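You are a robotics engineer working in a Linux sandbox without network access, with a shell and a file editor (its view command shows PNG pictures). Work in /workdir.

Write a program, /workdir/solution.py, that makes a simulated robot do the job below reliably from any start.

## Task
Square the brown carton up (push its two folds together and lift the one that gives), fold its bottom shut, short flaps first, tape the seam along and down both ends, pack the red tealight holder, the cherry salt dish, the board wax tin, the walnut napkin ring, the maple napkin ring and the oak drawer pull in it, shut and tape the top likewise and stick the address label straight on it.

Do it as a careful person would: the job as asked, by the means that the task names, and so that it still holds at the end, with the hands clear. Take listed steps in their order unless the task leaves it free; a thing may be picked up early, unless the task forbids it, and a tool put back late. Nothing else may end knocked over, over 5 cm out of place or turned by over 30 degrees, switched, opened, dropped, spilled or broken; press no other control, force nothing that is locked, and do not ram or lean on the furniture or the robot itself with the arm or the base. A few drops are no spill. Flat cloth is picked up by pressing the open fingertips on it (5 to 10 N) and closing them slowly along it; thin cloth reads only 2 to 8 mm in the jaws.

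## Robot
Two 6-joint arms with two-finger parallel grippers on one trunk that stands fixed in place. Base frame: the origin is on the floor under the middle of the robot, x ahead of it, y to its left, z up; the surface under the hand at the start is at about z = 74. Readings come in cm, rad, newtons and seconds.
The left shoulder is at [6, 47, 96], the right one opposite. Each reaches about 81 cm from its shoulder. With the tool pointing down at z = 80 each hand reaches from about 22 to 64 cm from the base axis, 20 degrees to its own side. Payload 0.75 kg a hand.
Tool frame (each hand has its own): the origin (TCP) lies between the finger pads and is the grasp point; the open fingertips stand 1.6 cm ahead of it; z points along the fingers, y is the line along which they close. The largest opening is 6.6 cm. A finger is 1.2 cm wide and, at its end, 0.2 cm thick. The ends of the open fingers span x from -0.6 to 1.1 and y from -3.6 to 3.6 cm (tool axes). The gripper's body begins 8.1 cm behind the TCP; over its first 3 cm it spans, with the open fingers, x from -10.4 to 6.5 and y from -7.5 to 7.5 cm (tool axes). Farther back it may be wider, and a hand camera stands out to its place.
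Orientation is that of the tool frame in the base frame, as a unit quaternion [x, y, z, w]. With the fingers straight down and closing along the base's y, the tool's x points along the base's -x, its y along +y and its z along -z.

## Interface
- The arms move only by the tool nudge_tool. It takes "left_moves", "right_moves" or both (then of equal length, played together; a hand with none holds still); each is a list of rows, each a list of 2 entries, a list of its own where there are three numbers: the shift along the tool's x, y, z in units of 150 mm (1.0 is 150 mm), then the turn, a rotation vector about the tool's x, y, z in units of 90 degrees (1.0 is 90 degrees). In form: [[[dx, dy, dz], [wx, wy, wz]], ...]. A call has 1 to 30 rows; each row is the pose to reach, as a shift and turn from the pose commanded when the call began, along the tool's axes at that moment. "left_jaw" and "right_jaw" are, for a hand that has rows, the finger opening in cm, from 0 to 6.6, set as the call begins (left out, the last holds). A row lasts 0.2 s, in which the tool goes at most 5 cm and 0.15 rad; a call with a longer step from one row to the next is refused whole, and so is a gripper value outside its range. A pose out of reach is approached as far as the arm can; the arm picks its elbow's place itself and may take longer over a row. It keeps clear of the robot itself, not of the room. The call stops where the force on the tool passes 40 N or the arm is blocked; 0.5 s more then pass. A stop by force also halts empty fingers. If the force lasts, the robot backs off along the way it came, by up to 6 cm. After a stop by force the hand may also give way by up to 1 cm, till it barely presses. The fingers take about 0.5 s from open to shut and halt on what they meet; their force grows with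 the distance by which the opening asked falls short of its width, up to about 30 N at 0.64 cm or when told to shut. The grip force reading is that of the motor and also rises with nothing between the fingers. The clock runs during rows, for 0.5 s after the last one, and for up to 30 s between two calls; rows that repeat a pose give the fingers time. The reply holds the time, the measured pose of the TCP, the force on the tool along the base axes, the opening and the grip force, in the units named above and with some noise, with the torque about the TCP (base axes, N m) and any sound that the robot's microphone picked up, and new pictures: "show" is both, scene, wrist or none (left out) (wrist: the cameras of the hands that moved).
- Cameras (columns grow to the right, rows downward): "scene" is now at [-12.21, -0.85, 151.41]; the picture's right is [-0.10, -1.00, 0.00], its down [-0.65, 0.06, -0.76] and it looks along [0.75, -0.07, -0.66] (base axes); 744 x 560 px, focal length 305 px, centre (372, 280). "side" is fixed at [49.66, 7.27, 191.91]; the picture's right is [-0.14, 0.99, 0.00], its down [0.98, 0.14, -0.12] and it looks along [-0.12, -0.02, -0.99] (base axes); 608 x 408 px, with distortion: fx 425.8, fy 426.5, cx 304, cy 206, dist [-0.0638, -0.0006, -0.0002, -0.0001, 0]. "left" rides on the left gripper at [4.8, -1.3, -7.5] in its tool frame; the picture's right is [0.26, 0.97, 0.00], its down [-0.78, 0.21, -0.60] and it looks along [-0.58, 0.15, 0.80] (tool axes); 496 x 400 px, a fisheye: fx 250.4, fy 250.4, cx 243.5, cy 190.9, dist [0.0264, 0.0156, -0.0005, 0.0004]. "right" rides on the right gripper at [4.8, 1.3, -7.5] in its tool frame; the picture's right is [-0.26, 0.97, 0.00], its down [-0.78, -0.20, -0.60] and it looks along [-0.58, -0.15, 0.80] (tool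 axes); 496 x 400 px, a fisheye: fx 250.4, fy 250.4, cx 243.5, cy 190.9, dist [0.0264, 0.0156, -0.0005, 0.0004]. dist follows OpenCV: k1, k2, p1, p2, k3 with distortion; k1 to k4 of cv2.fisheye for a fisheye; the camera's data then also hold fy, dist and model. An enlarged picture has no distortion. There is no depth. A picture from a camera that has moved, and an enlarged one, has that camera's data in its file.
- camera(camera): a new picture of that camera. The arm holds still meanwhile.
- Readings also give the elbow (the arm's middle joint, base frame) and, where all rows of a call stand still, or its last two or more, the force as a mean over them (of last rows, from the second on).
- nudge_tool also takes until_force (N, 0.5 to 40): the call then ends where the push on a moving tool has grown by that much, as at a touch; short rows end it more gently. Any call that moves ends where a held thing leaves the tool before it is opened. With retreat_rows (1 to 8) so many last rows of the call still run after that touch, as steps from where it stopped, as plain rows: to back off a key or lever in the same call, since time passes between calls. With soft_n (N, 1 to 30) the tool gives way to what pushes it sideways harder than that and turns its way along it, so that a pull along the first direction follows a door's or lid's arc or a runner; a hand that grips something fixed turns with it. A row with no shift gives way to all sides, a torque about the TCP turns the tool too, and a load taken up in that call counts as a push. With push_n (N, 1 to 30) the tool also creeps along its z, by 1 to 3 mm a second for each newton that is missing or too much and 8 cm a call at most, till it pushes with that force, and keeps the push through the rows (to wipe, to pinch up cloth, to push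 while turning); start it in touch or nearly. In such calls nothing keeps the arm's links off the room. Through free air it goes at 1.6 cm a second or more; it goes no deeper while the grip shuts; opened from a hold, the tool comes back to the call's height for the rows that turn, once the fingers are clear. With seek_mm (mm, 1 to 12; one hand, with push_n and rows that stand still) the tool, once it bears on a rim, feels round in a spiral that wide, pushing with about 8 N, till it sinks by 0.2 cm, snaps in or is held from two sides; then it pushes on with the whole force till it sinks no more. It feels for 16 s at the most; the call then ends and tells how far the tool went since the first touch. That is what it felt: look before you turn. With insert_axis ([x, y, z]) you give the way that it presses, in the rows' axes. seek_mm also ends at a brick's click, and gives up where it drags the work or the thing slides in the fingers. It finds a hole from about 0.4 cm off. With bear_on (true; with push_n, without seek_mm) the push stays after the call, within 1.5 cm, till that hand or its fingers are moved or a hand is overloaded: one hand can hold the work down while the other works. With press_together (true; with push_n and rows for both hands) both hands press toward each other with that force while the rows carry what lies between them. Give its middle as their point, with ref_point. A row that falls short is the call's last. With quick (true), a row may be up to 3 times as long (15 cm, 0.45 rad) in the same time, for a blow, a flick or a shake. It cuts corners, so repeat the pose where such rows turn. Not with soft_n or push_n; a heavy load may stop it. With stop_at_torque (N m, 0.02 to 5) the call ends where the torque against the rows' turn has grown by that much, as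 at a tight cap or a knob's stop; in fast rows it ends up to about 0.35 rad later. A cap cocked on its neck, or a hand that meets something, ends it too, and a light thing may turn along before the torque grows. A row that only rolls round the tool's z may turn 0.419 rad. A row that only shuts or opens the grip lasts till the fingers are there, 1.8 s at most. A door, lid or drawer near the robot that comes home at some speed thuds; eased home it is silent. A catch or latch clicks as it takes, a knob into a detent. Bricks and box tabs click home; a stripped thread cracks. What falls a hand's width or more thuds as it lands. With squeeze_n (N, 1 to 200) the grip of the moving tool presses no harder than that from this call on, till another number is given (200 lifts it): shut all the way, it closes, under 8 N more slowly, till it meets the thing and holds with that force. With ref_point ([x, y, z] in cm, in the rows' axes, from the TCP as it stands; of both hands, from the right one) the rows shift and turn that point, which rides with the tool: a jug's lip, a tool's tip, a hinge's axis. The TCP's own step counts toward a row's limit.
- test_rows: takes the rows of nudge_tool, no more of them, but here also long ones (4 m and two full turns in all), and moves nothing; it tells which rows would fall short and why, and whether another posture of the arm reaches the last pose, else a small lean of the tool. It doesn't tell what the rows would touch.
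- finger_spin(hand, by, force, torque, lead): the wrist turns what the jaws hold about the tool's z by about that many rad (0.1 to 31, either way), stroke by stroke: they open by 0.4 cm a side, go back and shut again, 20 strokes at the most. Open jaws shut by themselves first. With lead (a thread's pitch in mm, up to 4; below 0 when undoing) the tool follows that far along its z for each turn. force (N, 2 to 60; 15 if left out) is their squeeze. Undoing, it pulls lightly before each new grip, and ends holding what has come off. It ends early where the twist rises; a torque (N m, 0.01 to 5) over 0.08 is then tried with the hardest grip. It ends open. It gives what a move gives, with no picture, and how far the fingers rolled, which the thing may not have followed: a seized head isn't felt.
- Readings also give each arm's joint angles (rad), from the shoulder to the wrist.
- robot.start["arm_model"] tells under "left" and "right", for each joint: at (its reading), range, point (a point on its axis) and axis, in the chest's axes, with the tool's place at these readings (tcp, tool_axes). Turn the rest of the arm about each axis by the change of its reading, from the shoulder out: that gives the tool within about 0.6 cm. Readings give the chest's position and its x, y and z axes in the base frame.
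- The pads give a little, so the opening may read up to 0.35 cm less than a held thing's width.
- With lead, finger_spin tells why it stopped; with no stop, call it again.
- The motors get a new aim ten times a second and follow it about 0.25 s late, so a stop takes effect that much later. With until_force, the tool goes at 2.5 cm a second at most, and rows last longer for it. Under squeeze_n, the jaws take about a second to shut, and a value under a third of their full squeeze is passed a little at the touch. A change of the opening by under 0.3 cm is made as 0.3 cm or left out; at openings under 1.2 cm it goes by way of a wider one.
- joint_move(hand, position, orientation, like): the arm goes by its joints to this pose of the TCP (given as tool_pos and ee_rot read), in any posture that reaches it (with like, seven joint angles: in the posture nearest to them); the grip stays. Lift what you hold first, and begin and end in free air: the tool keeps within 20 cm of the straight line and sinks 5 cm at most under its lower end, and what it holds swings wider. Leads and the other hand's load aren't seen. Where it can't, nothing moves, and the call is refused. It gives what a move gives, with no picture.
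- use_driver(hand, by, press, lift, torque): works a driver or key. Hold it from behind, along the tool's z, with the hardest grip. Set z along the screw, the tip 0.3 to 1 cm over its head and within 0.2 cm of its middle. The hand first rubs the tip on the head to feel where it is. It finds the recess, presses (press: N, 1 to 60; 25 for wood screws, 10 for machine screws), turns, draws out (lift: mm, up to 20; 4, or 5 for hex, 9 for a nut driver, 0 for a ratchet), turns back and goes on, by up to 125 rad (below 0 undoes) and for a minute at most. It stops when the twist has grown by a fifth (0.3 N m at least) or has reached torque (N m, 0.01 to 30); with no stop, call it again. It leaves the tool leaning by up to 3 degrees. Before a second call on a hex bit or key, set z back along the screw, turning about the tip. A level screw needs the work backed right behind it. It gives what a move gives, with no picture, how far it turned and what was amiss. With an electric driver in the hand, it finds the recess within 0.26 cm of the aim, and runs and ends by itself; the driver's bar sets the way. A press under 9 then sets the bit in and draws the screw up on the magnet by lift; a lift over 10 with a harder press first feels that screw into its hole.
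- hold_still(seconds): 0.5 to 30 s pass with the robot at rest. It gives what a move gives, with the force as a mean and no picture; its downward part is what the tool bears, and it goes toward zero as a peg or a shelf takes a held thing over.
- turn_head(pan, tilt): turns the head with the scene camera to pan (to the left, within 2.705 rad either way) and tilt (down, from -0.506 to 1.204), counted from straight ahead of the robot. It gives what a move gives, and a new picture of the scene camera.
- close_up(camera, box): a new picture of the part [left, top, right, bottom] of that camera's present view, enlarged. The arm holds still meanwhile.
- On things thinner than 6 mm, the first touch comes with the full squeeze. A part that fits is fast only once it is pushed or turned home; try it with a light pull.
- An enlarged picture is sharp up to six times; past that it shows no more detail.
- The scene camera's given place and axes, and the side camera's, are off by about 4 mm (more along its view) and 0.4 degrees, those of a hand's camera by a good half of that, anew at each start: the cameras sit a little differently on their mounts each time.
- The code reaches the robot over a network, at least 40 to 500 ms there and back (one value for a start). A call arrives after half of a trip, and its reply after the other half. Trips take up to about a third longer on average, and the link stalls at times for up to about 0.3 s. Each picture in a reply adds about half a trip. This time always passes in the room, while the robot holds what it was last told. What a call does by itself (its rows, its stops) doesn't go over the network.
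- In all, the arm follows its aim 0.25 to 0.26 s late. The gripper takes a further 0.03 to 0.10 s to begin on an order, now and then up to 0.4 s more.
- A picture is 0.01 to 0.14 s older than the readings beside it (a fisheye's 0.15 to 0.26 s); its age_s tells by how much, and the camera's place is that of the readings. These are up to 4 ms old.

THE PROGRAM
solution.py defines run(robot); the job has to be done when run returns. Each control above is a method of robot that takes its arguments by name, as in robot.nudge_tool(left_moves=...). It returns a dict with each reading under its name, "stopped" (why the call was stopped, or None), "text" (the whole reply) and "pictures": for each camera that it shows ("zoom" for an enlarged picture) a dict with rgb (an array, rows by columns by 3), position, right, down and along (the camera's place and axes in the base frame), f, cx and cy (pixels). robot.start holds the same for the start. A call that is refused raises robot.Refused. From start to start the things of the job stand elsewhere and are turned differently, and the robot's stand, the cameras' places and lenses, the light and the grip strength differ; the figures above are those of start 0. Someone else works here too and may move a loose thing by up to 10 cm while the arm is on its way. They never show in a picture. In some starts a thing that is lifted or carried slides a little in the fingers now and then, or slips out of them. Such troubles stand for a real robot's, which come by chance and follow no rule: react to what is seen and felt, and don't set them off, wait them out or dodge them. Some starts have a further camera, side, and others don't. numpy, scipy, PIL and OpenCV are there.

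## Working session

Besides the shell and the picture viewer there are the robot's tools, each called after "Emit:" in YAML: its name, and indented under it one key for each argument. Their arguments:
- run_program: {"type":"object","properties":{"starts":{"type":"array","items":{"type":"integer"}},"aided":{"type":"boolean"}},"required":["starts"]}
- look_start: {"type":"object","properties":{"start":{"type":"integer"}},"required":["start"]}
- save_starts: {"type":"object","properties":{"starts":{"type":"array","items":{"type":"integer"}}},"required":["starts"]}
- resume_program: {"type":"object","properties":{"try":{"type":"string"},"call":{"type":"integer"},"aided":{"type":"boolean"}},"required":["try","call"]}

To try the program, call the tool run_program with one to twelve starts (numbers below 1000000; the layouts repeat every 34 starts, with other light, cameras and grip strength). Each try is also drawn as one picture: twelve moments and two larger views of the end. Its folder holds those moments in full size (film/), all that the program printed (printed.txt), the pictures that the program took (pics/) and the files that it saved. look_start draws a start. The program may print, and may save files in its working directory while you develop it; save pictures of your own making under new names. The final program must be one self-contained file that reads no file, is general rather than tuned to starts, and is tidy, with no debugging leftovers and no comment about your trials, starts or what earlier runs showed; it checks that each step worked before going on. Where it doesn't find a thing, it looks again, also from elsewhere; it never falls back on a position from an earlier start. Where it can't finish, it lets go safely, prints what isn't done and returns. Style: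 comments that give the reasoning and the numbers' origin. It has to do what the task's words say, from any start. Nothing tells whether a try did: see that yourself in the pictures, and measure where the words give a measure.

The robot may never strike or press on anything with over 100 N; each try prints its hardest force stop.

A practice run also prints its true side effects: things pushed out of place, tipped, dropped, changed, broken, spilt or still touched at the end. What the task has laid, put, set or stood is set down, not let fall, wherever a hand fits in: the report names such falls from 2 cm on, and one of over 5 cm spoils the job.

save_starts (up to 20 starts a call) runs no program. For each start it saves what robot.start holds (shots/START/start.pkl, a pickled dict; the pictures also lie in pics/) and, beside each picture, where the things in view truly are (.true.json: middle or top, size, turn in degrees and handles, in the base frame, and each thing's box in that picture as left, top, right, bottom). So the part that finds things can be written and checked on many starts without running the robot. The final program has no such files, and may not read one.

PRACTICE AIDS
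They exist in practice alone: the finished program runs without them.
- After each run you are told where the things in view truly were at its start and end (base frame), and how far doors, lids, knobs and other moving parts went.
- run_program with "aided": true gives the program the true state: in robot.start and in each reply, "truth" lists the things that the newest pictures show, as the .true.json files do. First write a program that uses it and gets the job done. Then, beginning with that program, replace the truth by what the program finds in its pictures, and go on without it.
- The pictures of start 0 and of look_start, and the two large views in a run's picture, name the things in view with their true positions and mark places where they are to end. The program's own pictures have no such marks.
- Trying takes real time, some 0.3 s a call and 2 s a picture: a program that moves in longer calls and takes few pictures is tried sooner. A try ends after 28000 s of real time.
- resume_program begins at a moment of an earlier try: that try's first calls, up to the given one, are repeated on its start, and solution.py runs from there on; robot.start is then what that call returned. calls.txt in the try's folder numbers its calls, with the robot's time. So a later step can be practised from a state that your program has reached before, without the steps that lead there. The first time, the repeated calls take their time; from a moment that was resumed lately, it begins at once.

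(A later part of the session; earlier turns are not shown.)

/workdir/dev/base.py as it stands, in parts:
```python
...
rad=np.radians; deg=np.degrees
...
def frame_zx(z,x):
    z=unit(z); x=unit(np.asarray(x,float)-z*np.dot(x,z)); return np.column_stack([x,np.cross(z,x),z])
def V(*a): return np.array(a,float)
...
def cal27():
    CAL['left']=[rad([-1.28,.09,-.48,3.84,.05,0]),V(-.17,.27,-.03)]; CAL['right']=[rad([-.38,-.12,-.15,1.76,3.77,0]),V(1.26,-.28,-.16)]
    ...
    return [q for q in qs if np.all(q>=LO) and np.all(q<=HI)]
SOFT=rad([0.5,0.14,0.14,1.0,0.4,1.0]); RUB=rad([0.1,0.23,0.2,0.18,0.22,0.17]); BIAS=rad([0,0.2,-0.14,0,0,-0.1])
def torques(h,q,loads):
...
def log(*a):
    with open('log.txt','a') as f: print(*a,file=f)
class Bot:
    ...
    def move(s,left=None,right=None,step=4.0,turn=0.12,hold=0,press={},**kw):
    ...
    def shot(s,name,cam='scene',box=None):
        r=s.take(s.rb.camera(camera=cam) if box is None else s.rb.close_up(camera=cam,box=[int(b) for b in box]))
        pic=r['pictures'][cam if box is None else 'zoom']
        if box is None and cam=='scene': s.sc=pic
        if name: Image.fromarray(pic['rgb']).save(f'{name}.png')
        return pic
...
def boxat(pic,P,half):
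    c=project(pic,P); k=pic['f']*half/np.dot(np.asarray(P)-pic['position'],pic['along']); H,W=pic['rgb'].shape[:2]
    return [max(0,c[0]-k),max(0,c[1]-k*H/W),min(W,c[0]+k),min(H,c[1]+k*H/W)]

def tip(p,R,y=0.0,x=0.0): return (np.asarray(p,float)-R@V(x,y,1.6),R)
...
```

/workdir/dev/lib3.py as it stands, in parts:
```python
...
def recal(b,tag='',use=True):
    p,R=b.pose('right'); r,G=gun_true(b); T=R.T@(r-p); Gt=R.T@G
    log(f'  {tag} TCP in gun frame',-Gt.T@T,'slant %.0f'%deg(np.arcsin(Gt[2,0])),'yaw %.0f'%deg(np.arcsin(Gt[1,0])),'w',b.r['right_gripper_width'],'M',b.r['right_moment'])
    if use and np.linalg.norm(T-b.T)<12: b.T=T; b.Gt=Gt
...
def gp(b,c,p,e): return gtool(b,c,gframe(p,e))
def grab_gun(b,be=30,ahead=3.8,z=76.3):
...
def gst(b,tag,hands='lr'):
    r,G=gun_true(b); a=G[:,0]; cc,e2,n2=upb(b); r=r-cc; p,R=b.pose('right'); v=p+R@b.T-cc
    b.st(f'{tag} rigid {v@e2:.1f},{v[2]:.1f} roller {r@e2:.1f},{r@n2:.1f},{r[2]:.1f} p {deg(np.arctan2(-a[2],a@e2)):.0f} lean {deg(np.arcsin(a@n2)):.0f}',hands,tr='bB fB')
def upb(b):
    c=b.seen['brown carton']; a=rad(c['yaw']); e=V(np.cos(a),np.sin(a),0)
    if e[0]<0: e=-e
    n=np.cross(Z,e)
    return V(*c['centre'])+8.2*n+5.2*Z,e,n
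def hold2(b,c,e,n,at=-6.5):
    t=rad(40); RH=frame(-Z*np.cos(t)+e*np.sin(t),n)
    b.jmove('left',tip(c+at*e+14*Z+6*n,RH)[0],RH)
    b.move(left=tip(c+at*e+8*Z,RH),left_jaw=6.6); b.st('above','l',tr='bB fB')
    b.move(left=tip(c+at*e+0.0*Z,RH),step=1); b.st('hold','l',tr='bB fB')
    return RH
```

```bash
cd /workdir; cat runs/048_start27/log.txt; ls runs/048_start27; cat dev/e5.py; cat dev/e7.py; cat dev/e13.py; cat dev/mk.sh dev/L; cat dev/util.py; cat dev/mock.py
```

```text
[38.67 -2.6  92.3 ] [ 0.93 -0.37  0.  ]
[8] gripped | r p=37.4,-28.6,76.3 e=0.0,0.1,0.0 F=-3,-2,4 w=2.18
  grip TCP in gun frame [-19.6   -3.46   0.57] slant 30 yaw -1 w 2.18 M [0.1, -0.09, -0.09]
  up 2 TCP in gun frame [-19.64  -3.25   0.44] slant 33 yaw -2 w 2.17 M [-0.04, 0.19, 0.02]
  up 5 TCP in gun frame [-19.85  -3.44   0.58] slant 33 yaw -2 w 2.17 M [0.01, 0.16, -0.03]
  up 10 TCP in gun frame [-19.95  -3.42   0.6 ] slant 33 yaw -1 w 2.17 M [-0.1, 0.18, -0.08]
[14] above | l p=31.7,0.3,101.7 e=0.0,0.1,0.2 F=-2,4,-1 w=6.58 | C [35.6, -10.2, 87.1] yaw -22 tilt 90 bB=50 fB=52
[15] hold | l p=31.7,-0.1,94.8 e=0.1,-0.3,1.3 F=-1,0,10 w=6.5 | C [35.6, -10.1, 87.1] yaw -22 tilt 90 bB=84 fB=82
   TCP in gun frame [-19.97  -3.24   0.62] slant 33 yaw -2 w 2.17 M [0.11, -0.07, -0.03]
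[16] pre rigid 16.0,-4.3 roller 16.0,-0.4,-4.3 p 103 lean -1 | l p=31.8,-0.2,94.7 e=0.1,-0.4,1.2 F=-0,-1,10 w=6.5 | r p=60.8,-10.8,106.7 e=-0.1,0.0,-0.2 F=-9,-4,-6 w=2.17 | C [35.6, -10.1, 87.1] yaw -22 tilt 90 bB=85 fB=83
[17] pre rigid 14.7,-5.5 roller 14.5,0.1,-5.4 p 104 lean 0 | r p=59.8,-10.3,105.5 e=-0.1,0.1,-0.0 F=10,4,-3 w=2.17 | C [35.6, -10.1, 87.1] yaw -22 tilt 90 bB=85 fB=83
[19] wall rigid 12.4,-5.8 roller 12.6,-0.2,-5.8 p 101 lean 1 | r p=56.8,-9.8,105.5 e=1.0,-1.1,-0.0 F=10,2,-4 w=2.17 | C [35.6, -10.1, 87.1] yaw -22 tilt 90 bB=85 fB=83
[20] up rigid 12.3,-1.2 roller 12.4,-0.4,-1.2 p 100 lean 1 | r p=56.5,-9.7,110.1 e=0.7,-0.9,0.1 F=-1,-2,-6 w=2.17 | C [35.6, -10.1, 87.1] yaw -22 tilt 90 bB=85 fB=84
[21] edge rigid 11.7,0.9 roller 11.9,-0.2,0.8 p 98 lean 0 | r p=55.5,-9.0,112.3 e=0.3,-0.5,-0.1 F=2,0,-7 w=2.17 | C [35.6, -10.1, 87.1] yaw -22 tilt 90 bB=85 fB=84
[22] over rigid 11.6,0.7 roller 11.9,-0.2,0.6 p 87 lean 1 | r p=51.8,-7.7,113.1 e=1.1,-1.0,-0.2 F=10,3,-2 w=2.17 | C [35.6, -10.1, 87.1] yaw -22 tilt 90 bB=86 fB=84
[23] top rigid 10.3,0.4 roller 11.7,-0.2,0.6 p 69 lean 2 | r p=45.7,-5.6,112.8 e=2.1,-1.8,0.0 F=10,2,-2 w=2.25 | C [35.6, -10.1, 87.2] yaw -22 tilt 90 bB=86 fB=85
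  text: heard: rip
[25] top rigid 3.0,1.1 roller 4.7,0.4,1.5 p 64 lean 1 | r p=37.4,-1.5,113.2 e=0.2,-0.2,1.0 F=3,3,2 w=2.3 | C [35.2, -10.0, 87.1] yaw -22 tilt 90 bB=89 fB=89
[26] left up rigid 3.0,1.1 roller 4.8,0.4,1.5 p 63 lean 1 | l p=29.9,7.6,99.6 e=0.1,0.0,0.1 F=1,-5,1 w=6.58 | C [35.2, -9.9, 87.1] yaw -22 tilt 90 bB=89 fB=89
[29] left aside rigid 3.1,1.1 roller 4.9,0.3,1.5 p 63 lean 1 | l p=40.3,4.4,94.0 e=0.3,-0.4,1.6 F=1,-0,11 w=6.58 | C [35.2, -9.9, 87.1] yaw -22 tilt 90 bB=89 fB=89
  text: heard: rip, rip
[30] top rigid -3.0,0.7 roller -1.2,0.1,1.6 p 53 lean 1 | r p=28.6,2.2,111.8 e=0.4,-0.2,0.6 F=2,1,3 w=2.28 | C [35.2, -9.9, 87.1] yaw -22 tilt 90 bB=89 fB=89
  text: heard: rip, rip
[31] top rigid -10.3,0.4 roller -8.8,0.4,1.5 p 43 lean 1 | r p=18.9,6.3,109.8 e=0.2,0.0,0.6 F=1,-5,-2 w=2.3 | C [35.2, -9.9, 87.1] yaw -22 tilt 90 bB=89 fB=89
  text: heard: rip
[34] corner rigid -10.6,0.3 roller -9.5,0.4,1.4 p 34 lean 0 | r p=16.1,7.5,107.6 e=0.3,0.1,1.0 F=2,-4,0 w=2.27 | C [35.2, -9.9, 87.1] yaw -22 tilt 90 bB=89 fB=89
  text: heard: rip, rip
[35] down rigid -9.7,-2.2 roller -7.4,0.5,1.5 p 17 lean 1 | r p=15.0,8.0,102.8 e=-0.3,0.3,1.7 F=-0,2,6 w=2.51 | C [35.2, -9.9, 87.1] yaw -22 tilt 90 bB=89 fB=89
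   TCP in gun frame [-19.93  -3.34   0.45] slant 29 yaw -14 w 2.51 M [-0.41, -1.18, 0.22]
calls.txt
film
film.png
g0.png
g1.png
g2.png
g3.png
g4.png
g5.png
log.txt
pics
printed.txt
rec.pkl
solution.py
def square(b):
    lw=lambda: b.seen['brown carton left wall']['now']
    for hc in (0.2,0.0,0.35,0.1):
        A,B,C,u,v=flat(b)
        def RLf(t): return frame_zx(-Z*np.cos(t)+u*np.sin(t),-u)
        def RRf(t): return frame_zx(-Z*np.cos(t)-u*np.sin(t),u)
        RL=RLf(rad(31)); RR=RRf(rad(38))
        b.move(left=[tip(A-2*u+6*Z,RL),tip(A-2*u+2*Z,RL)],right=[tip(C+2*u+6*Z,RR),tip(C+2*u+2*Z,RR)],left_jaw=0,right_jaw=0); b.st()
        z0={}
        for h in SIDE:
            b.rel(h,-4*Z,until_force=8); b.st('down',h[0]); z0[h]=b.pose(h)[0][2]
        pl=tip(A-2*u,RL)[0]; pr=tip(C+2*u,RR)[0]; pl[2]=z0['left']+0.05; pr[2]=z0['right']+hc
        b.move(left=(pl,None),right=(pr,None))
        b.move(left=(pl+2.4*u,None),right=(pr-2.4*u,None),step=0.5); b.st('touch',tr='lw')
        cl=b.pose('left')[0]+RL@V(-0.5,0,1.6); cr=b.pose('right')[0]+RR@V(-0.5,0,1.6)
        dl=3.3*u-0.1*Z-1.2*v; dr=-3.9*u+0.7*Z-2.0*v
        b.move(left=tip(cl+dl,RL,x=-0.5),right=tip(cr+dr,RR,x=-0.5),step=0.5); b.st('  sq',tr='lw')
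        dr=dr+2.3*Z-0.6*u
        b.move(right=tip(cr+dr+2.0*Z,RR,x=-0.5),step=0.5); b.st('  up',tr='lw')
        if lw()>4: break
        b.move(left=(pl+1*u+0.3*Z,None),right=(pr-1*u+0.5*Z,None),step=1)
    Bh=cr-16*u-0.56*Z
    def arc(th): return Bh+16*(u*np.cos(rad(th))+Z*np.sin(rad(th)))
    for ths in [(10,15,20,30),(40,50,60,68),(75,82,88)]:
        L=[];Rr=[]
        for th in ths:
            s=np.interp(th,[7,20,40,70],[1,0.7,0.55,0.4]); sh=np.interp(th,[30,68],[0,14])*u
            L.append(tip(cl+dl*s+sh+np.interp(th,[20,30,50,75],[0,0.2,0.4,2.5])*Z+u*np.interp(th,[50,68,88],[0,0.7,0.2]),RLf(rad(np.interp(th,[45,80],[31,52]))),x=-0.5))
            Rr.append(tip(arc(th)+sh+dr*s*V(1,1,0)+Z*dr[2]*s*np.interp(th,[20,70,88],[1,0.3,0.1]),RRf(rad(np.interp(th,[30,70],[38,20]))),x=-0.5))
        b.move(left=L,right=Rr,step=1); b.st(f'  arc {th}',tr='lw')
    Bh=Bh+14*u
    b.shot('a0','scene',b.box)
    off=b.cmd['right'][0]+b.cmd['right'][1]@V(-0.5,0,1.6)-arc(th)
    b.move(right=tip(arc(92)+off*V(1,1,0),RRf(rad(15)),x=-0.5),step=1,hold=8,push_n=15,bear_on=True); b.st('  push',tr='lw')
    b.move(left=[(b.cmd['left'][0]-4*u+1*Z,None),(b.cmd['left'][0]-24*u+14*Z,DOWN)],step=2); b.st('  left away',tr='lw')
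    b.shot('a1','scene',b.box)
    if lw()<60: return
    for ths in [(95,100,105,110),(115,120,125,130),(135,140,145)]:
        b.move(right=[tip(arc(th)+off*V(1,1,0)*np.interp(th,[92,130],[1,0]),RRf(rad(15)),x=-0.5) for th in ths],step=0.7,push_n=12,bear_on=True); b.st(f'  arc {ths[-1]}',tr='lw')
        b.shot(f'a{ths[-1]}','scene',b.box)
    for ths in [(140,130,120,110),(100,90)]:
        b.move(right=[tip(arc(th)+1.5*Z,RRf(rad(15)),x=-0.5) for th in ths],step=1); b.st(f'  back {ths[-1]}',tr='lw')
    return u,v
def run(robot):
    b=Bot(robot)
    A,B,C,u,v=flat(b)
    b.box=boxat(robot.start['pictures']['scene'],B+8*Z+6*u,32)
    square(b)
    b.rel('right',3*u+5*Z,step=0.5); b.st('rel',tr='lw')
    b.take(b.rb.hold_still(seconds=20)); b.st('rel',tr='lw')
    b.shot('s','scene',b.box)
def box(b):
    c=b.seen['brown carton']; a=rad(c['yaw']); u=V(np.cos(a),np.sin(a),0); v=np.cross(Z,u)
    return V(*c['centre']),u,v
def run(robot):
    b=Bot(robot)
    sc=b.shot(None); c,u,v=box(b); bx=boxat(sc,V(36,2,88),30)
    b.move(right=(V(32,-27,105),None),left=(V(30,30,108),None))
    be=rad(30); t=rad(12)
    zt=(v*np.cos(be)+u*np.sin(be)); R0=frame(zt,Z); 
    cands=[]
    for s in (1,-1):
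        R=rot(np.cross(Z,v),t)@frame(zt,s*Z); cands.append(R); 
    G=c+16.3*Z-10.3*v
    W=V(37,-3,74); psi=rad(-25); e=V(np.cos(psi),np.sin(psi),0)
    M0=np.column_stack([u,v,Z]); M1=np.column_stack([e,-Z,np.cross(e,-Z)]); T=M1@M0.T
    G1=W+8.15*M1[:,2]+(13.05+10.3)*Z
    if 0: log([q for q in ik('left',G,R)],[q for q in ik('left',G1,T@rot(np.cross(Z,v),-t)@R)],R[:,0])
    R=cands[0]; R1=T@rot(np.cross(Z,v),-t)@R
    b.jaw('left',5,n=1)
    b.jmove('left',V(28,25,108),R); b.move(left=[(G-7*R[:,2]+12*Z,R),(G-7*R[:,2]+2*Z,R)]); b.st('pre','l',tr='bB bw')
    b.move(left=(G-7*R[:,2],R)); b.shot('t0','left')
    b.move(left=(G+0.3*Z,R),step=2); b.st('in','l',tr='bB bw')
    b.jaw('left',0,n=5); b.st('grip','l',tr='bB bw')
    b.shot('t1','scene',bx)
    b.move(left=(G+16*Z,R),step=1.5); b.st('lift','l',tr='bB bw')
    b.shot('t2','scene',bx)
    b.move(left=[(G1+10*Z,R1),(G1+4*Z,R1)],step=2,turn=0.1); b.st('turned','l',tr='bB bw')
    b.shot('t3','scene',bx)
    b.move(left=(G1-0.2*Z,R1),step=0.7); b.st('down','l',tr='all')
    b.jaw('left',4); b.st('open','l',tr='all')
    b.move(left=(G1-6*R1[:,2],R1))
    b.move(left=(G1-6*R1[:,2]+V(-5,20,2),R1))
    b.shot('t4','scene',bx); b.st('end','l',tr='all')
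def run(robot):
    b=Bot(robot)
    p,R=b.pose('left')
    b.move(left=[(p-3*R[:,2]+6*Z,R),(p-3*R[:,2]+7*Z+V(-6,14,0),R)],right=(V(36,-27,108),None))
    c,e,n=upbox(b); bx=boxat(b.sc,c,20); log(c,e)
    short_flaps(b,c,e,n); b.shot('s1','scene',bx)
    c,e,n=upbox(b); b.st('short done',tr=T_B)
    long_flaps(b,c,e,n); b.shot('s2','scene',bx)
    c,e,n=upbox(b)
    hold(b,c,e,n); b.shot('s3','scene',bx)
#!/bin/bash
cd /workdir/dev; cat base.py "$@" > ../solution.py; date
#!/bin/bash
cd /workdir; d=$(ls -d runs/* | sort -t/ -k2 -n | tail -1); echo $d; date; cat $d/log.txt | cut -c1-${1:-260}; tail -n 12 $d/printed.txt | cut -c1-300
import sys,glob,json,os
sys.path.insert(0,'/workdir/dev')
from base import *
def load(path):
    path=path.replace('.png','')
    d=json.load(open(path+'.json'))
    for k in ('position','right','down','along','dist'):
        if k in d: d[k]=np.array(d[k],float)
    d['rgb']=np.array(Image.open(path+'.png').convert('RGB')); return d
def montage(files,out='/tmp/m.png',cols=3,w=520):
    ims=[]
    for f in files:
        im=cv2.imread(f) if isinstance(f,str) else np.ascontiguousarray(f[...,::-1])
        h=int(w*0.753); k=min(w/im.shape[1],h/im.shape[0]); im=cv2.resize(im,None,fx=k,fy=k,interpolation=cv2.INTER_AREA if k<1 else cv2.INTER_CUBIC)
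        c=np.zeros((h,w,3),np.uint8); c[:im.shape[0],:im.shape[1]]=im[:h,:w]
        if isinstance(f,str): cv2.putText(c,os.path.basename(f)[:-4],(4,16),0,0.55,(0,255,255),1,cv2.LINE_AA)
        ims.append(c)
    while len(ims)%cols: ims.append(ims[0]*0)
    cv2.imwrite(out,np.vstack([np.hstack(ims[i:i+cols]) for i in range(0,len(ims),cols)]))
def lastrun(): return sorted(glob.glob('/workdir/runs/*'),key=lambda p:int(os.path.basename(p).split('_')[0]))[-1]
if __name__=='__main__':
    a=sys.argv[1:]; cols=int(a[0]); w=int(a[1]); fs=[]
    for p in a[2:]: fs+=sorted(glob.glob(p if p.startswith('/') or p.startswith('runs') else lastrun()+'/'+p))
    montage(fs,cols=cols,w=w); print(len(fs))
def rect(pic,o,a,b,ra,rb,s=36,grid=2,gamma=0.6):
    A,B=np.meshgrid(np.arange(ra[0],ra[1],1/s),np.arange(rb[0],rb[1],1/s))
    uv=project(pic,o+A[...,None]*a+B[...,None]*b).astype(np.float32)
    im=cv2.remap(pic['rgb'],uv[...,0],uv[...,1],cv2.INTER_CUBIC)
    im=np.clip(255*(im/255.)**gamma,0,255).astype(np.uint8)
    if grid:
        for v in range(ra[0],ra[1],grid):
            x=int((v-ra[0])*s); cv2.line(im,(x,0),(x,9999),(0,0,255),1); cv2.putText(im,str(v),(x+2,12),0,0.45,(200,0,0),1)
        for v in range(rb[0],rb[1],grid):
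            y=int((v-rb[0])*s); cv2.line(im,(0,y),(9999,y),(0,0,255),1); cv2.putText(im,str(v),(2,y+12),0,0.45,(200,0,0),1)
    return im

def recs(run=None):
    out=[]
    with open((run or lastrun())+'/rec.pkl','rb') as f:
        while True:
            try: out.append(pickle.load(f))
            except EOFError: return out
def jac(h,q):
    p,R=fk(h,q)[:2]; J=np.zeros((6,6))
    for i in range(6):
        d=np.zeros(6); d[i]=1e-5; p2,R2=fk(h,q+d)[:2]; J[:3,i]=(p2-p)/1e-5; J[3:,i]=rotvec(R2@R.T)/1e-5
    return J
"""dry run: python3 mock.py RUN TAG  -> runs solution.py kinematically from that record"""
import sys,os,glob,pickle,runpy,copy
sys.path.insert(0,'/workdir/dev')
import util; from base import *
run=glob.glob(f'/workdir/runs/{int(sys.argv[1]):03d}_*')[0]; st=run.split('start')[1]
S=pickle.load(open(f'/workdir/shots/{int(st)%34}/start.pkl','rb'))
rs=util.recs(run); seen={}
for r in rs:
    seen.update(r['truth'])
    if r['n']>=int(sys.argv[2]): break
class M:
    Refused=RuntimeError
    def __init__(s):
        s.r=dict(r['r']); s.r['truth']=list(seen.values()); s.r['text']=''; s.r['stopped']=None; s.r['pictures']=dict(S['pictures']); s.r['pictures']['zoom']=S['pictures']['scene']; s.start=dict(s.r); s.n=0
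    def put(s,h,p,R,like=None):
        qs=[q for q in ik0(h,p,R) if np.all(q>=LO) and np.all(q<=HI)]; q0=q6(like if like is not None else s.r[h+'_joint angles'])
        if qs: s.r[h+'_joint angles']=q7(min(qs,key=lambda a:np.abs(a-q0).sum()))
        s.r[h+'_tool_pos']=list(p); s.r[h+'_ee_rot']=list(Rot.from_matrix(R).as_quat())
    def nudge_tool(s,**k):
        for h in SIDE:
            if h+'_moves' in k:
                p=np.array(s.r[h+'_tool_pos']); R=Rot.from_quat(s.r[h+'_ee_rot']).as_matrix()
                rows=k[h+'_moves']
                if 'until_force' in k: rows=rows[:max(1,len(rows)//2)]
                for d,w in rows: s.put(h,p+R@np.array(d)*15,R@Rot.from_rotvec(np.array(w)*np.pi/2).as_matrix())
        for h in SIDE:
            if h+'_jaw' in k: s.r[h+'_gripper_width']=max(k[h+'_jaw'],2.2)
        o=dict(s.r)
        if 'until_force' in k: o['stopped']='changed by as much as was asked'
        return o
    def joint_move(s,hand,position,orientation,like=None):
        s.put(hand,np.array(position),Rot.from_quat(orientation).as_matrix(),like); return dict(s.r)
    def __getattr__(s,n): return lambda **k: dict(s.r)
os.makedirs('/tmp/mock',exist_ok=True); os.chdir('/tmp/mock')
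for f in glob.glob('*'): os.remove(f)
try: runpy.run_path('/workdir/solution.py')['run'](M()); print('mock ok')
except SystemExit: print('mock ABORT', open('log.txt').read()[-500:])
```

```bash
cd /workdir; rm -f /tmp/m.png; python3 dev/util.py 3 520 'g*.png'; cat runs/048_start27/printed.txt | cut -c1-300 | tail; tail -5 runs/048_start27/calls.txt | cut -c1-200
```

```text
6
108 241.3 s close_up
109 243.6 s nudge_tool
110 245.9 s nudge_tool
111 246.1 s close_up
112 246.7 s close_up
```

View /tmp/m.png

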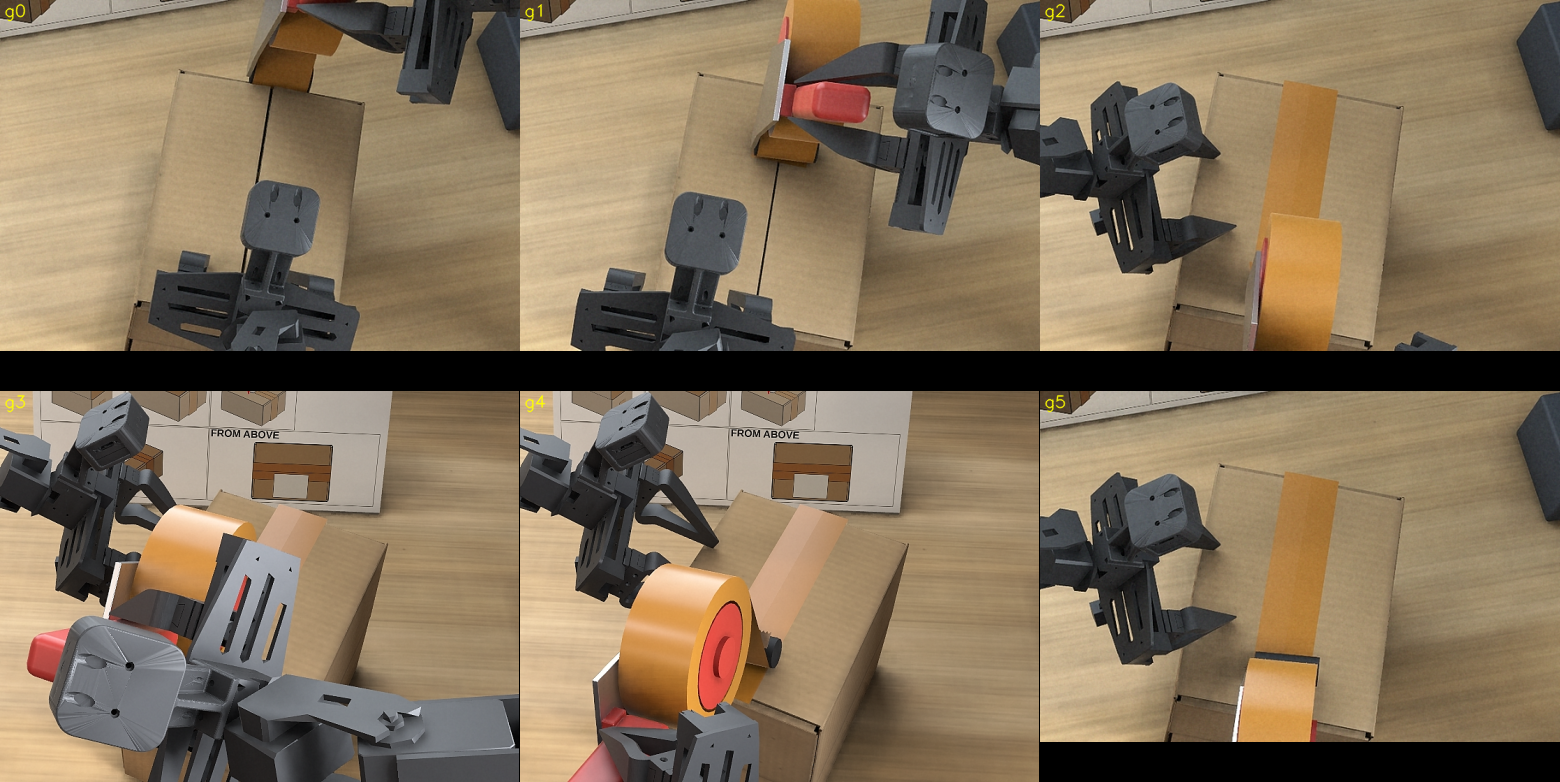

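View /workdir/start0/pics/000_scene.png

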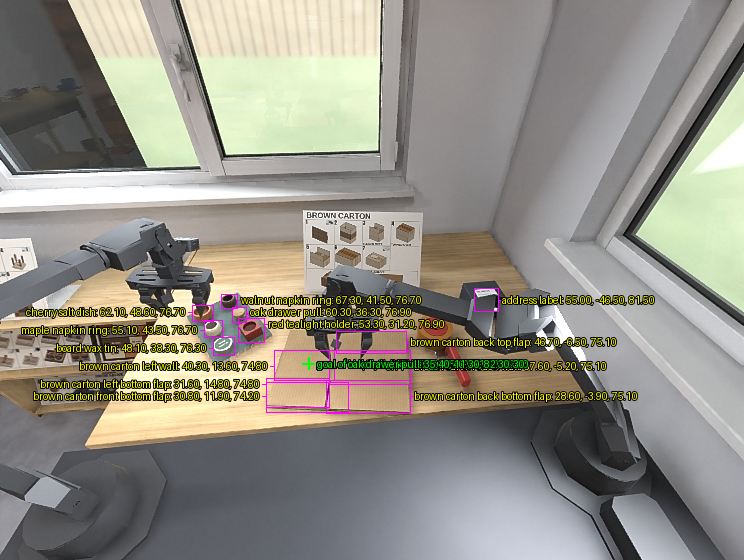

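```bash
cd /workdir; for d in runs/0{01,02,03,04,05,06,07,08,09,10,11,12,13,14,15,21,22,23,24,25,26,40,41,42,43,45,46}_*; do echo -n "$d: "; ls $d/*.png | xargs -n1 basename | tr '\n' ' '; echo; done 2>/dev/null | cut -c1-200
```

```text
runs/001_*: 
runs/002_*: 
runs/003_start0: card.png carton.png film.png gun.png gun_side.png 
runs/004_start0: film.png g_hand_shut.png g_scene_shut.png g_side_open.png g_side_shut.png g_top_open.png g_top_shut.png tip.png 
runs/005_start0: film.png s0.png s1.png s2_020.png s2_060.png s2_090.png s2_110.png s3.png 
runs/006_start0: film.png h0.png h1.png s1.png s2_020.png s2_060.png s2_090.png s2_110.png s3.png 
runs/007_start0: film.png h03.png s03.png 
runs/008_start1: a_left.png a_right.png b_left.png b_right.png c_left.png c_right.png d_left.png d_right.png e.png film.png 
runs/009_start1: film.png h07.png h14.png h21.png s07.png s14.png s21.png 
runs/010_start0: film.png h05.png h10.png s05.png s10.png 
runs/011_start0: film.png h0l.png h0r.png h1l.png h1r.png h2l.png h2r.png h3l.png h3r.png h4l.png h4r.png h5l.png h5r.png s.png 
runs/012_start27: film.png h0l.png h0r.png h1l.png h1r.png h2l.png h2r.png h3l.png h3r.png s.png 
runs/013_start27: film.png h0l.png h0r.png h1l.png h1r.png k0r.png s.png 
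runs/014_start27: film.png k0r.png k1r.png k2r.png k3r.png s.png 
runs/015_start27: film.png k0r.png k1r.png k2r.png s.png 
runs/021_start27: film.png g0.png g2.png g5.png 
runs/022_start27: film.png g0.png g1.png g2.png g3.png g4.png g5.png g6.png 
runs/023_start27: film.png g0.png g1.png g2.png g3.png g4.png g5.png g6.png 
runs/024_start27: film.png g0.png g1.png g3.png g4.png g5.png g6.png g7.png g8.png g9.png 
runs/025_start27: film.png g1.png g3.png g4.png g5.png g6.png g7.png g8.png g9.png 
runs/026_start27: a0.png a110.png a130.png a145.png a90.png film.png s.png 
runs/040_start27: film.png 
runs/041_start27: film.png g0.png g1.png g2.png g3.png g4.png 
runs/042_start27: film.png 
runs/043_start27: film.png 
runs/043_start3: film.png 
runs/043_start8: film.png 
runs/045_start27: film.png g0.png g1.png g2.png 
runs/046_start27: film.png g0.png g1.png g2.png g3.png 
```

```bash
cd /workdir; rm -f /tmp/m.png; python3 dev/util.py 2 780 runs/003_start0/card.png runs/003_start0/gun.png runs/003_start0/gun_side.png runs/021_start27/g2.png
```

```text
4
```

View /tmp/m.png

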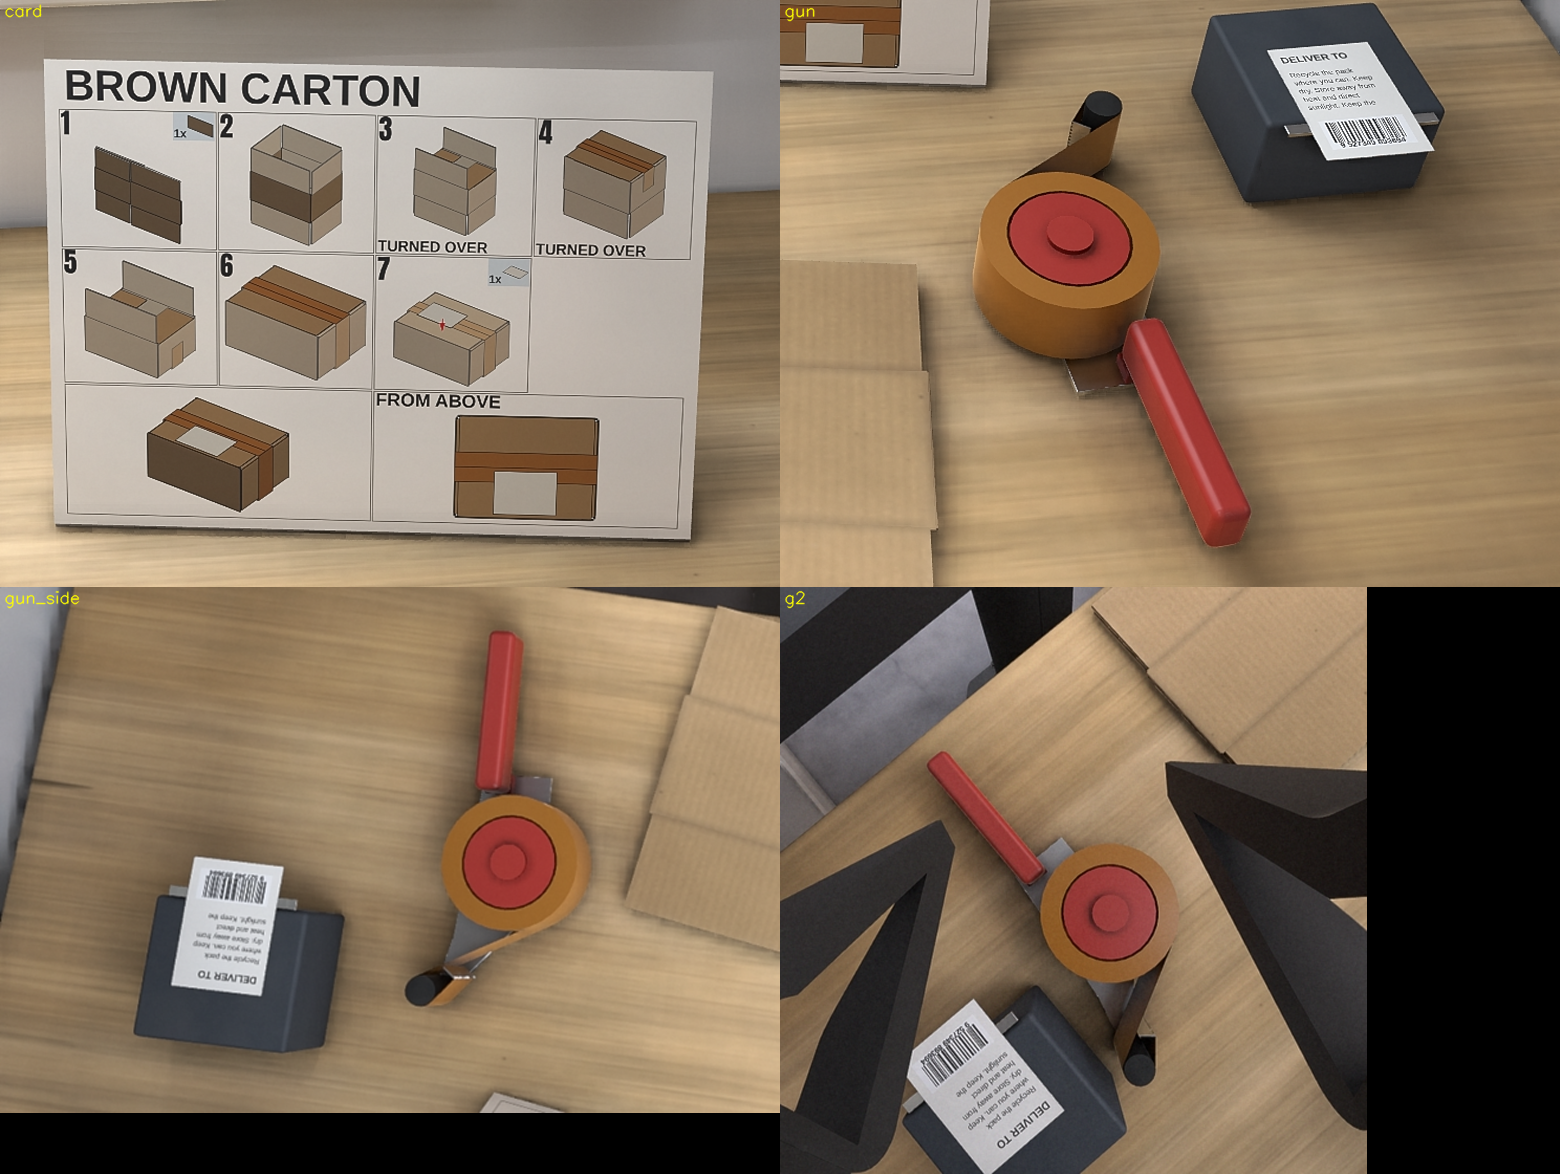

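```bash
cd /workdir/dev; sed -i 's/SOFT=rad(\[0.5,0.14,0.14,1.0,0.4,1.0\])/SOFT=rad([0.8,0.14,0.14,1.0,0.4,4.0])/' base.py
cat > e14.py <<'EOF'
def run(robot):
    cal27(); b=Bot(robot)
    b.shot(None); b.shot(None,'side')
    c,e,n=upb(b); bx=boxat(b.sc,c,22); log(c,e)
    b.seen.setdefault('red tape gun',dict(centre=[43,-27,76.9],yaw=0,handles=[[33.6,-28.7,76.9]]))
    b.move(left=(V(36,20,108),None),right=(V(34,-24,108),None))
    r=grab_gun(b); b.shot(None)
    c,e,n=upb(b); RH=hold2(b,c,e,n); b.move(left=tip(c-6.5*e-0.7*Z,RH),step=1); c,e,n=upb(b)
    def go(tag,*P,**kw):
        b.move(right=[gp(b,c+x*e+z*Z,p,e) for x,z,p in P],step=0.7,turn=0.05,**kw); gst(b,tag,'r')
    b.move(right=[gp(b,r+6*Z,80,e),gp(b,c+17*e-10*n-4*Z,100,e),gp(b,c+16*e-4*Z,103,e)],step=2,turn=0.08); recal(b); gst(b,'pre')
    go('pre',(15,-5.5,103))
    sd=b.shot(None,'side'); sb=boxat(sd,c+2*e,22)
    go('wall',(7.5,-5.5,105))
    go('up',(7.5,-3,105))
    go('up',(7.5,0,105))
    go('edge',(8.5,1.4,100))
    go('over',(7,1.2,90))
    go('top',(4,0.6,78))
    go('top',(2,0,70))
    t=rad(55); hd=-n*np.cos(rad(20))+e*np.sin(rad(20)); RS=frame_zx(-Z*np.cos(t)+hd*np.sin(t),-hd)
    b.move(left=[tip(c-7*e+4*Z,RH),tip(c-11*e+6*Z+6*n,RH)],step=2); gst(b,'left up','l')
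    b.move(left=[tip(c-6*e+6*Z+10*n,RS),tip(c+1*e+3*Z+6*n,RS)],step=2,left_jaw=0); b.move(left=tip(c+1*e-0.8*Z+6*n,RS),step=1); gst(b,'left aside','l')
    go('top',(-5,-0.3,62))
    go('top',(-11.5,-0.3,52))
    go('corner',(-14,0.2,48))
    go('corner',(-15.5,0,45))
    b.shot('g0','scene',bx)
    go('down',(-14.5,-2,42))
    go('down',(-12.8,-4.5,40))
    go('down',(-12.3,-7.5,40))
    b.shot('g1','scene',bx)
    go('cut',(-12.3,-7.5,52))
    go('cut',(-12.8,-7.5,62))
    b.shot('g2','scene',bx)
    go('cut',(-14,-7.5,70))
    go('cut',(-17,-8,70))
    b.shot('g3','scene',bx); b.shot('g4','side',sb); recal(b,use=False)
EOF
./mk.sh lib2.py lib3.py e14.py; python3 mock.py 39 29
```

```text
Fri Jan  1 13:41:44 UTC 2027
mock ok
```

Emit:
resume_program:
  try: "039_start27"
  call: 75
  aided: true

```text
start 27: the program ran to its end; ended at 263 s after 45 calls; force stops 0; side effects: carton back bottom is still touched; order gun is still touched; picture: runs/049_start27/film.png
truly, at the start (base frame, cm): brown carton middle [37.0, 18.4, 74.2], turned -89.0 degrees; red tealight holder middle [51.9, 47.2, 76.9], turned -100.0 degrees; brown carton inside top [32.6, 18.3, 82.3], turned -89.0 degrees; cherry salt dish middle [33.2, 41.6, 76.7], turned -100.0 degrees; board wax tin middle [50.4, 38.6, 76.3], turned -100.0 degrees; walnut napkin ring middle [34.8, 50.3, 76.7], turned -100.0 degrees; maple napkin ring middle [41.8, 40.1, 76.7], turned -100.0 degrees; oak drawer pull middle [43.4, 48.7, 76.9], turned -100.0 degrees; address label middle [49.7, -41.0, 81.5], turned -90.0 degrees; brown carton back bottom flap middle [28.3, 2.2, 75.1], turned to 0.0 degrees (shut 90.0, open 0.0); brown carton back wall middle [37.4, 2.4, 75.1],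 turned to 178.0 degrees (shut 90.0, open 0.0); brown carton back top flap middle [46.5, 2.6, 75.1], turned to 0.0 degrees (shut 90.0, open 0.0); brown carton front bottom flap middle [27.9, 18.2, 74.2], turned to 0.0 degrees (shut 90.0, open 0.0); brown carton left bottom flap middle [28.2, 21.2, 74.8], turned to 0.0 degrees (shut 90.0, open 0.0); brown carton left wall middle [37.0, 21.4, 74.8], turned to 2.0 degrees (shut 90.0, open 0.0); brown carton front top flap middle [46.2, 18.6, 74.2], turned to 0.0 degrees (shut 90.0, open 0.0)
truly, at the end (base frame, cm): brown carton middle [38.0, -11.2, 87.1], turned -16.0 degrees; red tealight holder middle [51.9, 47.2, 76.9], turned -100.0 degrees; brown carton inside top [40.3, -3.4, 91.6], turned -16.0 degrees; cherry salt dish middle [33.2, 41.6, 76.7], turned -100.0 degrees; board wax tin middle [50.4, 38.6, 76.3], turned -100.0 degrees; walnut napkin ring middle [34.8, 50.3, 76.7], turned -100.0 degrees; maple napkin ring middle [41.8, 40.1, 76.7], turned -100.0 degrees; oak drawer pull middle [43.4, 48.7, 76.9], turned -100.0 degrees; address label middle [49.7, -41.0, 81.5], turned -90.0 degrees; brown carton back bottom flap middle [42.1, 0.6, 93.6], turned to 70.4 degrees (shut 90.0, open 0.0); brown carton back wall middle [43.2, 4.3, 87.1], turned to 92.4 degrees (shut 90.0, open 0.0); red tape gun middle [23.0, 4.3, 100.4], turned -16.0 degrees; brown carton left bottom flap middle [33.7, -1.7, 91.9], turned to 88.8 degrees (shut 90.0, open 0.0); brown carton right bottom flap middle [47.5, -5.3, 91.8], turned to 89.7 degrees (shut 90.0, open 0.0); brown carton front bottom flap middle [38.9, -8.2, 94.7], turned to 52.1 degrees (shut 90.0, open 0.0); brown carton left wall middle [29.9, -0.4, 87.1], turned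 to 87.6 degrees (shut 90.0, open 0.0)
truly, parts that move: brown carton back bottom flap turns from 90 (shut) to 0 (open) degrees: 0 at the start, 0 to 90.3 on the way, 70.4 at the end; brown carton back wall turns from 90 (shut) to 0 (open) degrees: 178 at the start, 87.7 to 178 on the way, 92.4 at the end; brown carton back top flap turns from 90 (shut) to 0 (open) degrees: 0 at the start, 0 to 0 on the way, 0 at the end; brown carton front bottom flap turns from 90 (shut) to 0 (open) degrees: 0 at the start, 0 to 89.3 on the way, 52.1 at the end; brown carton left bottom flap turns from 90 (shut) to 0 (open) degrees: 0 at the start, 0 to 90 on the way, 88.8 at the end; brown carton left wall turns from 90 (shut) to 0 (open) degrees: 2 at the start, 2 to 90.4 on the way, 87.6 at the end; brown carton front top flap turns from 90 (shut) to 0 (open) degrees: 0 at the start, 0 to 2.1 on the way, 2.1 at the end; brown carton right bottom flap turns from 90 (shut) to 0 (open) degrees: 89.8 at the start, 89.7 to 90 on the way, 89.7 at the end
```

```bash
cd /workdir; dev/L 330; rm -f /tmp/m.png; python3 dev/util.py 3 520 'g*.png'
```

```text
runs/049_start27
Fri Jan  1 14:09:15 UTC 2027
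[38.67 -2.6  92.3 ] [ 0.93 -0.37  0.  ]
[8] gripped | r p=37.4,-28.6,76.3 e=-0.0,0.1,0.0 F=-3,-1,2 w=2.2
  grip TCP in gun frame [-19.63  -3.39   0.59] slant 30 yaw 0 w 2.2 M [-0.11, -0.1, -0.08]
  up 2 TCP in gun frame [-19.59  -3.26   0.44] slant 33 yaw -2 w 2.17 M [-0.06, 0.08, 0.03]
  up 5 TCP in gun frame [-19.82  -3.45   0.55] slant 34 yaw -2 w 2.17 M [-0.01, 0.16, -0.03]
  up 10 TCP in gun frame [-19.93  -3.47   0.63] slant 33 yaw -2 w 2.17 M [-0.1, 0.19, -0.08]
[14] above | l p=31.7,0.3,101.8 e=0.0,0.1,0.2 F=-2,4,-1 w=6.58 | C [35.6, -10.2, 87.1] yaw -22 tilt 90 bB=50 fB=52
[15] hold | l p=31.7,-0.1,94.8 e=0.0,-0.3,1.3 F=-1,1,10 w=6.51 | C [35.6, -10.1, 87.1] yaw -22 tilt 90 bB=84 fB=81
   TCP in gun frame [-19.99  -3.26   0.65] slant 33 yaw -2 w 2.17 M [0.1, -0.06, -0.1]
[17] pre rigid 15.9,-4.3 roller 15.9,-0.2,-4.3 p 103 lean -1 | l p=31.7,-0.3,94.2 e=0.1,-0.5,1.3 F=-2,0,12 w=6.48 | r p=60.9,-10.9,106.7 e=-0.2,0.1,-0.2 F=-8,-2,-6 w=2.17 | C [35.6, -10.2, 87.1] yaw -22 tilt 90 bB=90 fB=89
[18] pre rigid 14.3,-8.5 roller 14.4,-0.0,-8.6 p 105 lean -1 | r p=60.3,-10.2,102.1 e=0.3,0.3,-3.4 F=22,9,-5 w=2.17 | C [35.6, -10.2, 87.1] yaw -22 tilt 90 bB=90 fB=89
  stopped: row 4 (right hand): the arm was blocked
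[20] wall rigid 12.6,-11.4 roller 12.6,-0.9,-11.3 p 108 lean -4 | r p=59.3,-9.9,98.9 e=0.0,0.0,0.0 F=-1,-0,-2 w=2.17 | C [35.6, -10.2, 87.1] yaw -22 tilt 90 bB=89 fB=88
  stopped: row 7 (right hand): the arm was blocked
[21] up rigid 12.2,-13.5 roller 12.4,-1.6,-13.6 p 108 lean -4 | r p=58.7,-10.3,96.7 e=0.0,0.0,0.0 F=-6,-2,-5 w=2.17 | C [35.5, -10.2, 87.1] yaw -22 tilt 90 bB=88 fB=86
  stopped: row 8 (right hand): the arm was blocked
[22] up rigid 12.1,-13.5 roller 12.6,-2.1,-13.8 p 106 lean -5 | r p=58.4,-10.5,96.6 e=0.0,0.0,0.0 F=-2,-2,-4 w=2.18 | C [35.5, -10.2, 87.1] yaw -22 tilt 90 bB=87 fB=85
[23] edge rigid 8.4,2.9 roller 8.8,0.8,2.7 p 98 lean 2 | r p=52.5,-7.5,114.4 e=-0.5,0.2,1.6 F=1,1,-7 w=2.18 | C [35.5, -10.1, 87.1] yaw -22 tilt 90 bB=85 fB=83
[24] over rigid 7.1,2.5 roller 7.5,0.8,2.5 p 89 lean 2 | r p=48.3,-5.9,114.8 e=-0.1,-0.1,1.3 F=5,4,-2 w=2.18 | C [35.5, -10.2, 87.1] yaw -22 tilt 90 bB=84 fB=82
[25] top rigid 4.3,2.3 roller 4.7,1.1,2.5 p 76 lean 3 | r p=41.6,-3.2,114.9 e=-0.1,-0.1,1.7 F=4,5,1 w=2.17 | C [35.5, -10.2, 87.1] yaw -22 tilt 90 bB=84 fB=83
[26] top rigid 2.7,2.0 roller 2.8,1.3,2.1 p 67 lean 4 | r p=37.2,-1.5,114.1 e=-0.0,-0.2,1.9 F=2,4,0 w=2.17 | C [35.5, -10.2, 87.1] yaw -22 tilt 90 bB=84 fB=85
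[27] left up rigid 2.7,2.1 roller 2.8,1.3,2.2 p 67 lean 4 | l p=29.8,7.1,101.5 e=0.0,-0.4,2.0 F=0,-4,1 w=6.58 | C [35.5, -10.2, 87.1] yaw -22 tilt 90 bB=84 fB=85
[29] left aside rigid 2.6,2.1 roller 2.8,1.2,2.4 p 67 lean 4 | l p=42.1,3.1,95.1 e=0.2,-0.8,2.6 F=1,-0,1 w=0.0 | C [35.5, -10.2, 87.1] yaw -22 tilt 90 bB=83 fB=84
[30] top rigid -3.8,1.8 roller -3.6,1.3,2.0 p 58 lean 3 | r p=28.3,2.3,112.9 e=0.1,-0.0,1.8 F=0,0,2 w=2.17 | C [35.5, -10.2, 87.1] yaw -22 tilt 90 bB=85 fB=86
[31] top rigid -10.4,2.0 roller -10.3,1.3,2.3 p 48 lean 3 | r p=19.5,6.1,111.5 e=0.2,0.1,1.8 F=0,-5,-2 w=2.17 | C [35.6, -10.0, 87.1] yaw -22 tilt 90 bB=83 fB=84
[32] corner rigid -14.1,1.5 roller -14.0,0.9,1.8 p 46 lean 2 | r p=15.7,7.5,110.7 e=-0.1,0.2,1.2 F=1,-5,-6 w=2.17 | C [35.8, -10.1, 87.1] yaw -22 tilt 90 bB=72 fB=52
[33] corner rigid -15.6,1.3 roller -15.4,1.1,1.6 p 43 lean 2 | r p=13.5,8.5,109.9 e=-0.0,0.2,1.2 F=1,-5,-4 w=2.17 | C [35.8, -10.1, 87.1] yaw -22 tilt 90 bB=72 fB=52
[35] down rigid -14.5,-0.8 roller -14.5,1.0,-0.6 p 41 lean 2 | r p=13.7,8.5,107.1 e=-0.0,0.3,1.0 F=-0,1,-3 w=2.17 | C [35.8, -10.1, 87.1] yaw -22 tilt 90 bB=72 fB=52
[36] down rigid -12.8,-3.3 roller -12.8,1.2,-3.1 p 39 lean 3 | r p=14.8,8.0,104.2 e=0.0,0.3,1.0 F=-2,0,-2 w=2.17 | C [35.8, -10.1, 87.1] yaw -22 tilt 90 bB=72 fB=52
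[37] down rigid -12.7,-6.4 roller -12.7,1.1,-6.3 p 39 lean 2 | r p=15.1,8.0,101.2 e=-0.2,0.4,1.0 F=-2,0,-2 w=2.17 | C [35.8, -10.1, 87.1] yaw -22 tilt 90 bB=72 fB=52
[39] cut rigid -14.4,-6.5 roller -14.4,0.9,-6.3 p 52 lean 3 | r p=17.4,6.6,103.6 e=-1.1,0.4,1.0 F=-2,6,-4 w=2.17 | C [36.6, -10.4, 87.1] yaw -22 tilt 90 bB=72 fB=52
[40] cut rigid -15.2,-6.5 roller -15.2,2.4,-6.4 p 62 lean 0 | r p=20.0,5.6,105.1 e=-1.0,0.4,1.1 F=-2,7,-3 w=2.17 | C [37.4, -11.0, 87.1] yaw -17 tilt 90 bB=70 fB=52
[42] cut rigid -16.4,-6.3 roller -16.4,2.8,-6.2 p 70 lean 1 | r p=21.7,5.0,106.0 e=-0.8,0.3,1.3 F=-1,6,-3 w=2.17 | C [38.0, -11.2, 87.1] yaw -16 tilt 90 bB=71 fB=52
[43] cut rigid -18.4,-6.9 roller -18.4,3.2,-6.8 p 69 lean 0 | r p=19.6,6.0,105.2 e=-0.0,0.2,1.0 F=0,-5,-4 w=2.17 | C [38.0, -11.2, 87.1] yaw -16 tilt 90 bB=70 fB=52
   TCP in gun frame [-19.85  -3.32   0.55] slant 35 yaw -2 w 2.17 M [0.17, 0.24, 0.09]
5
```

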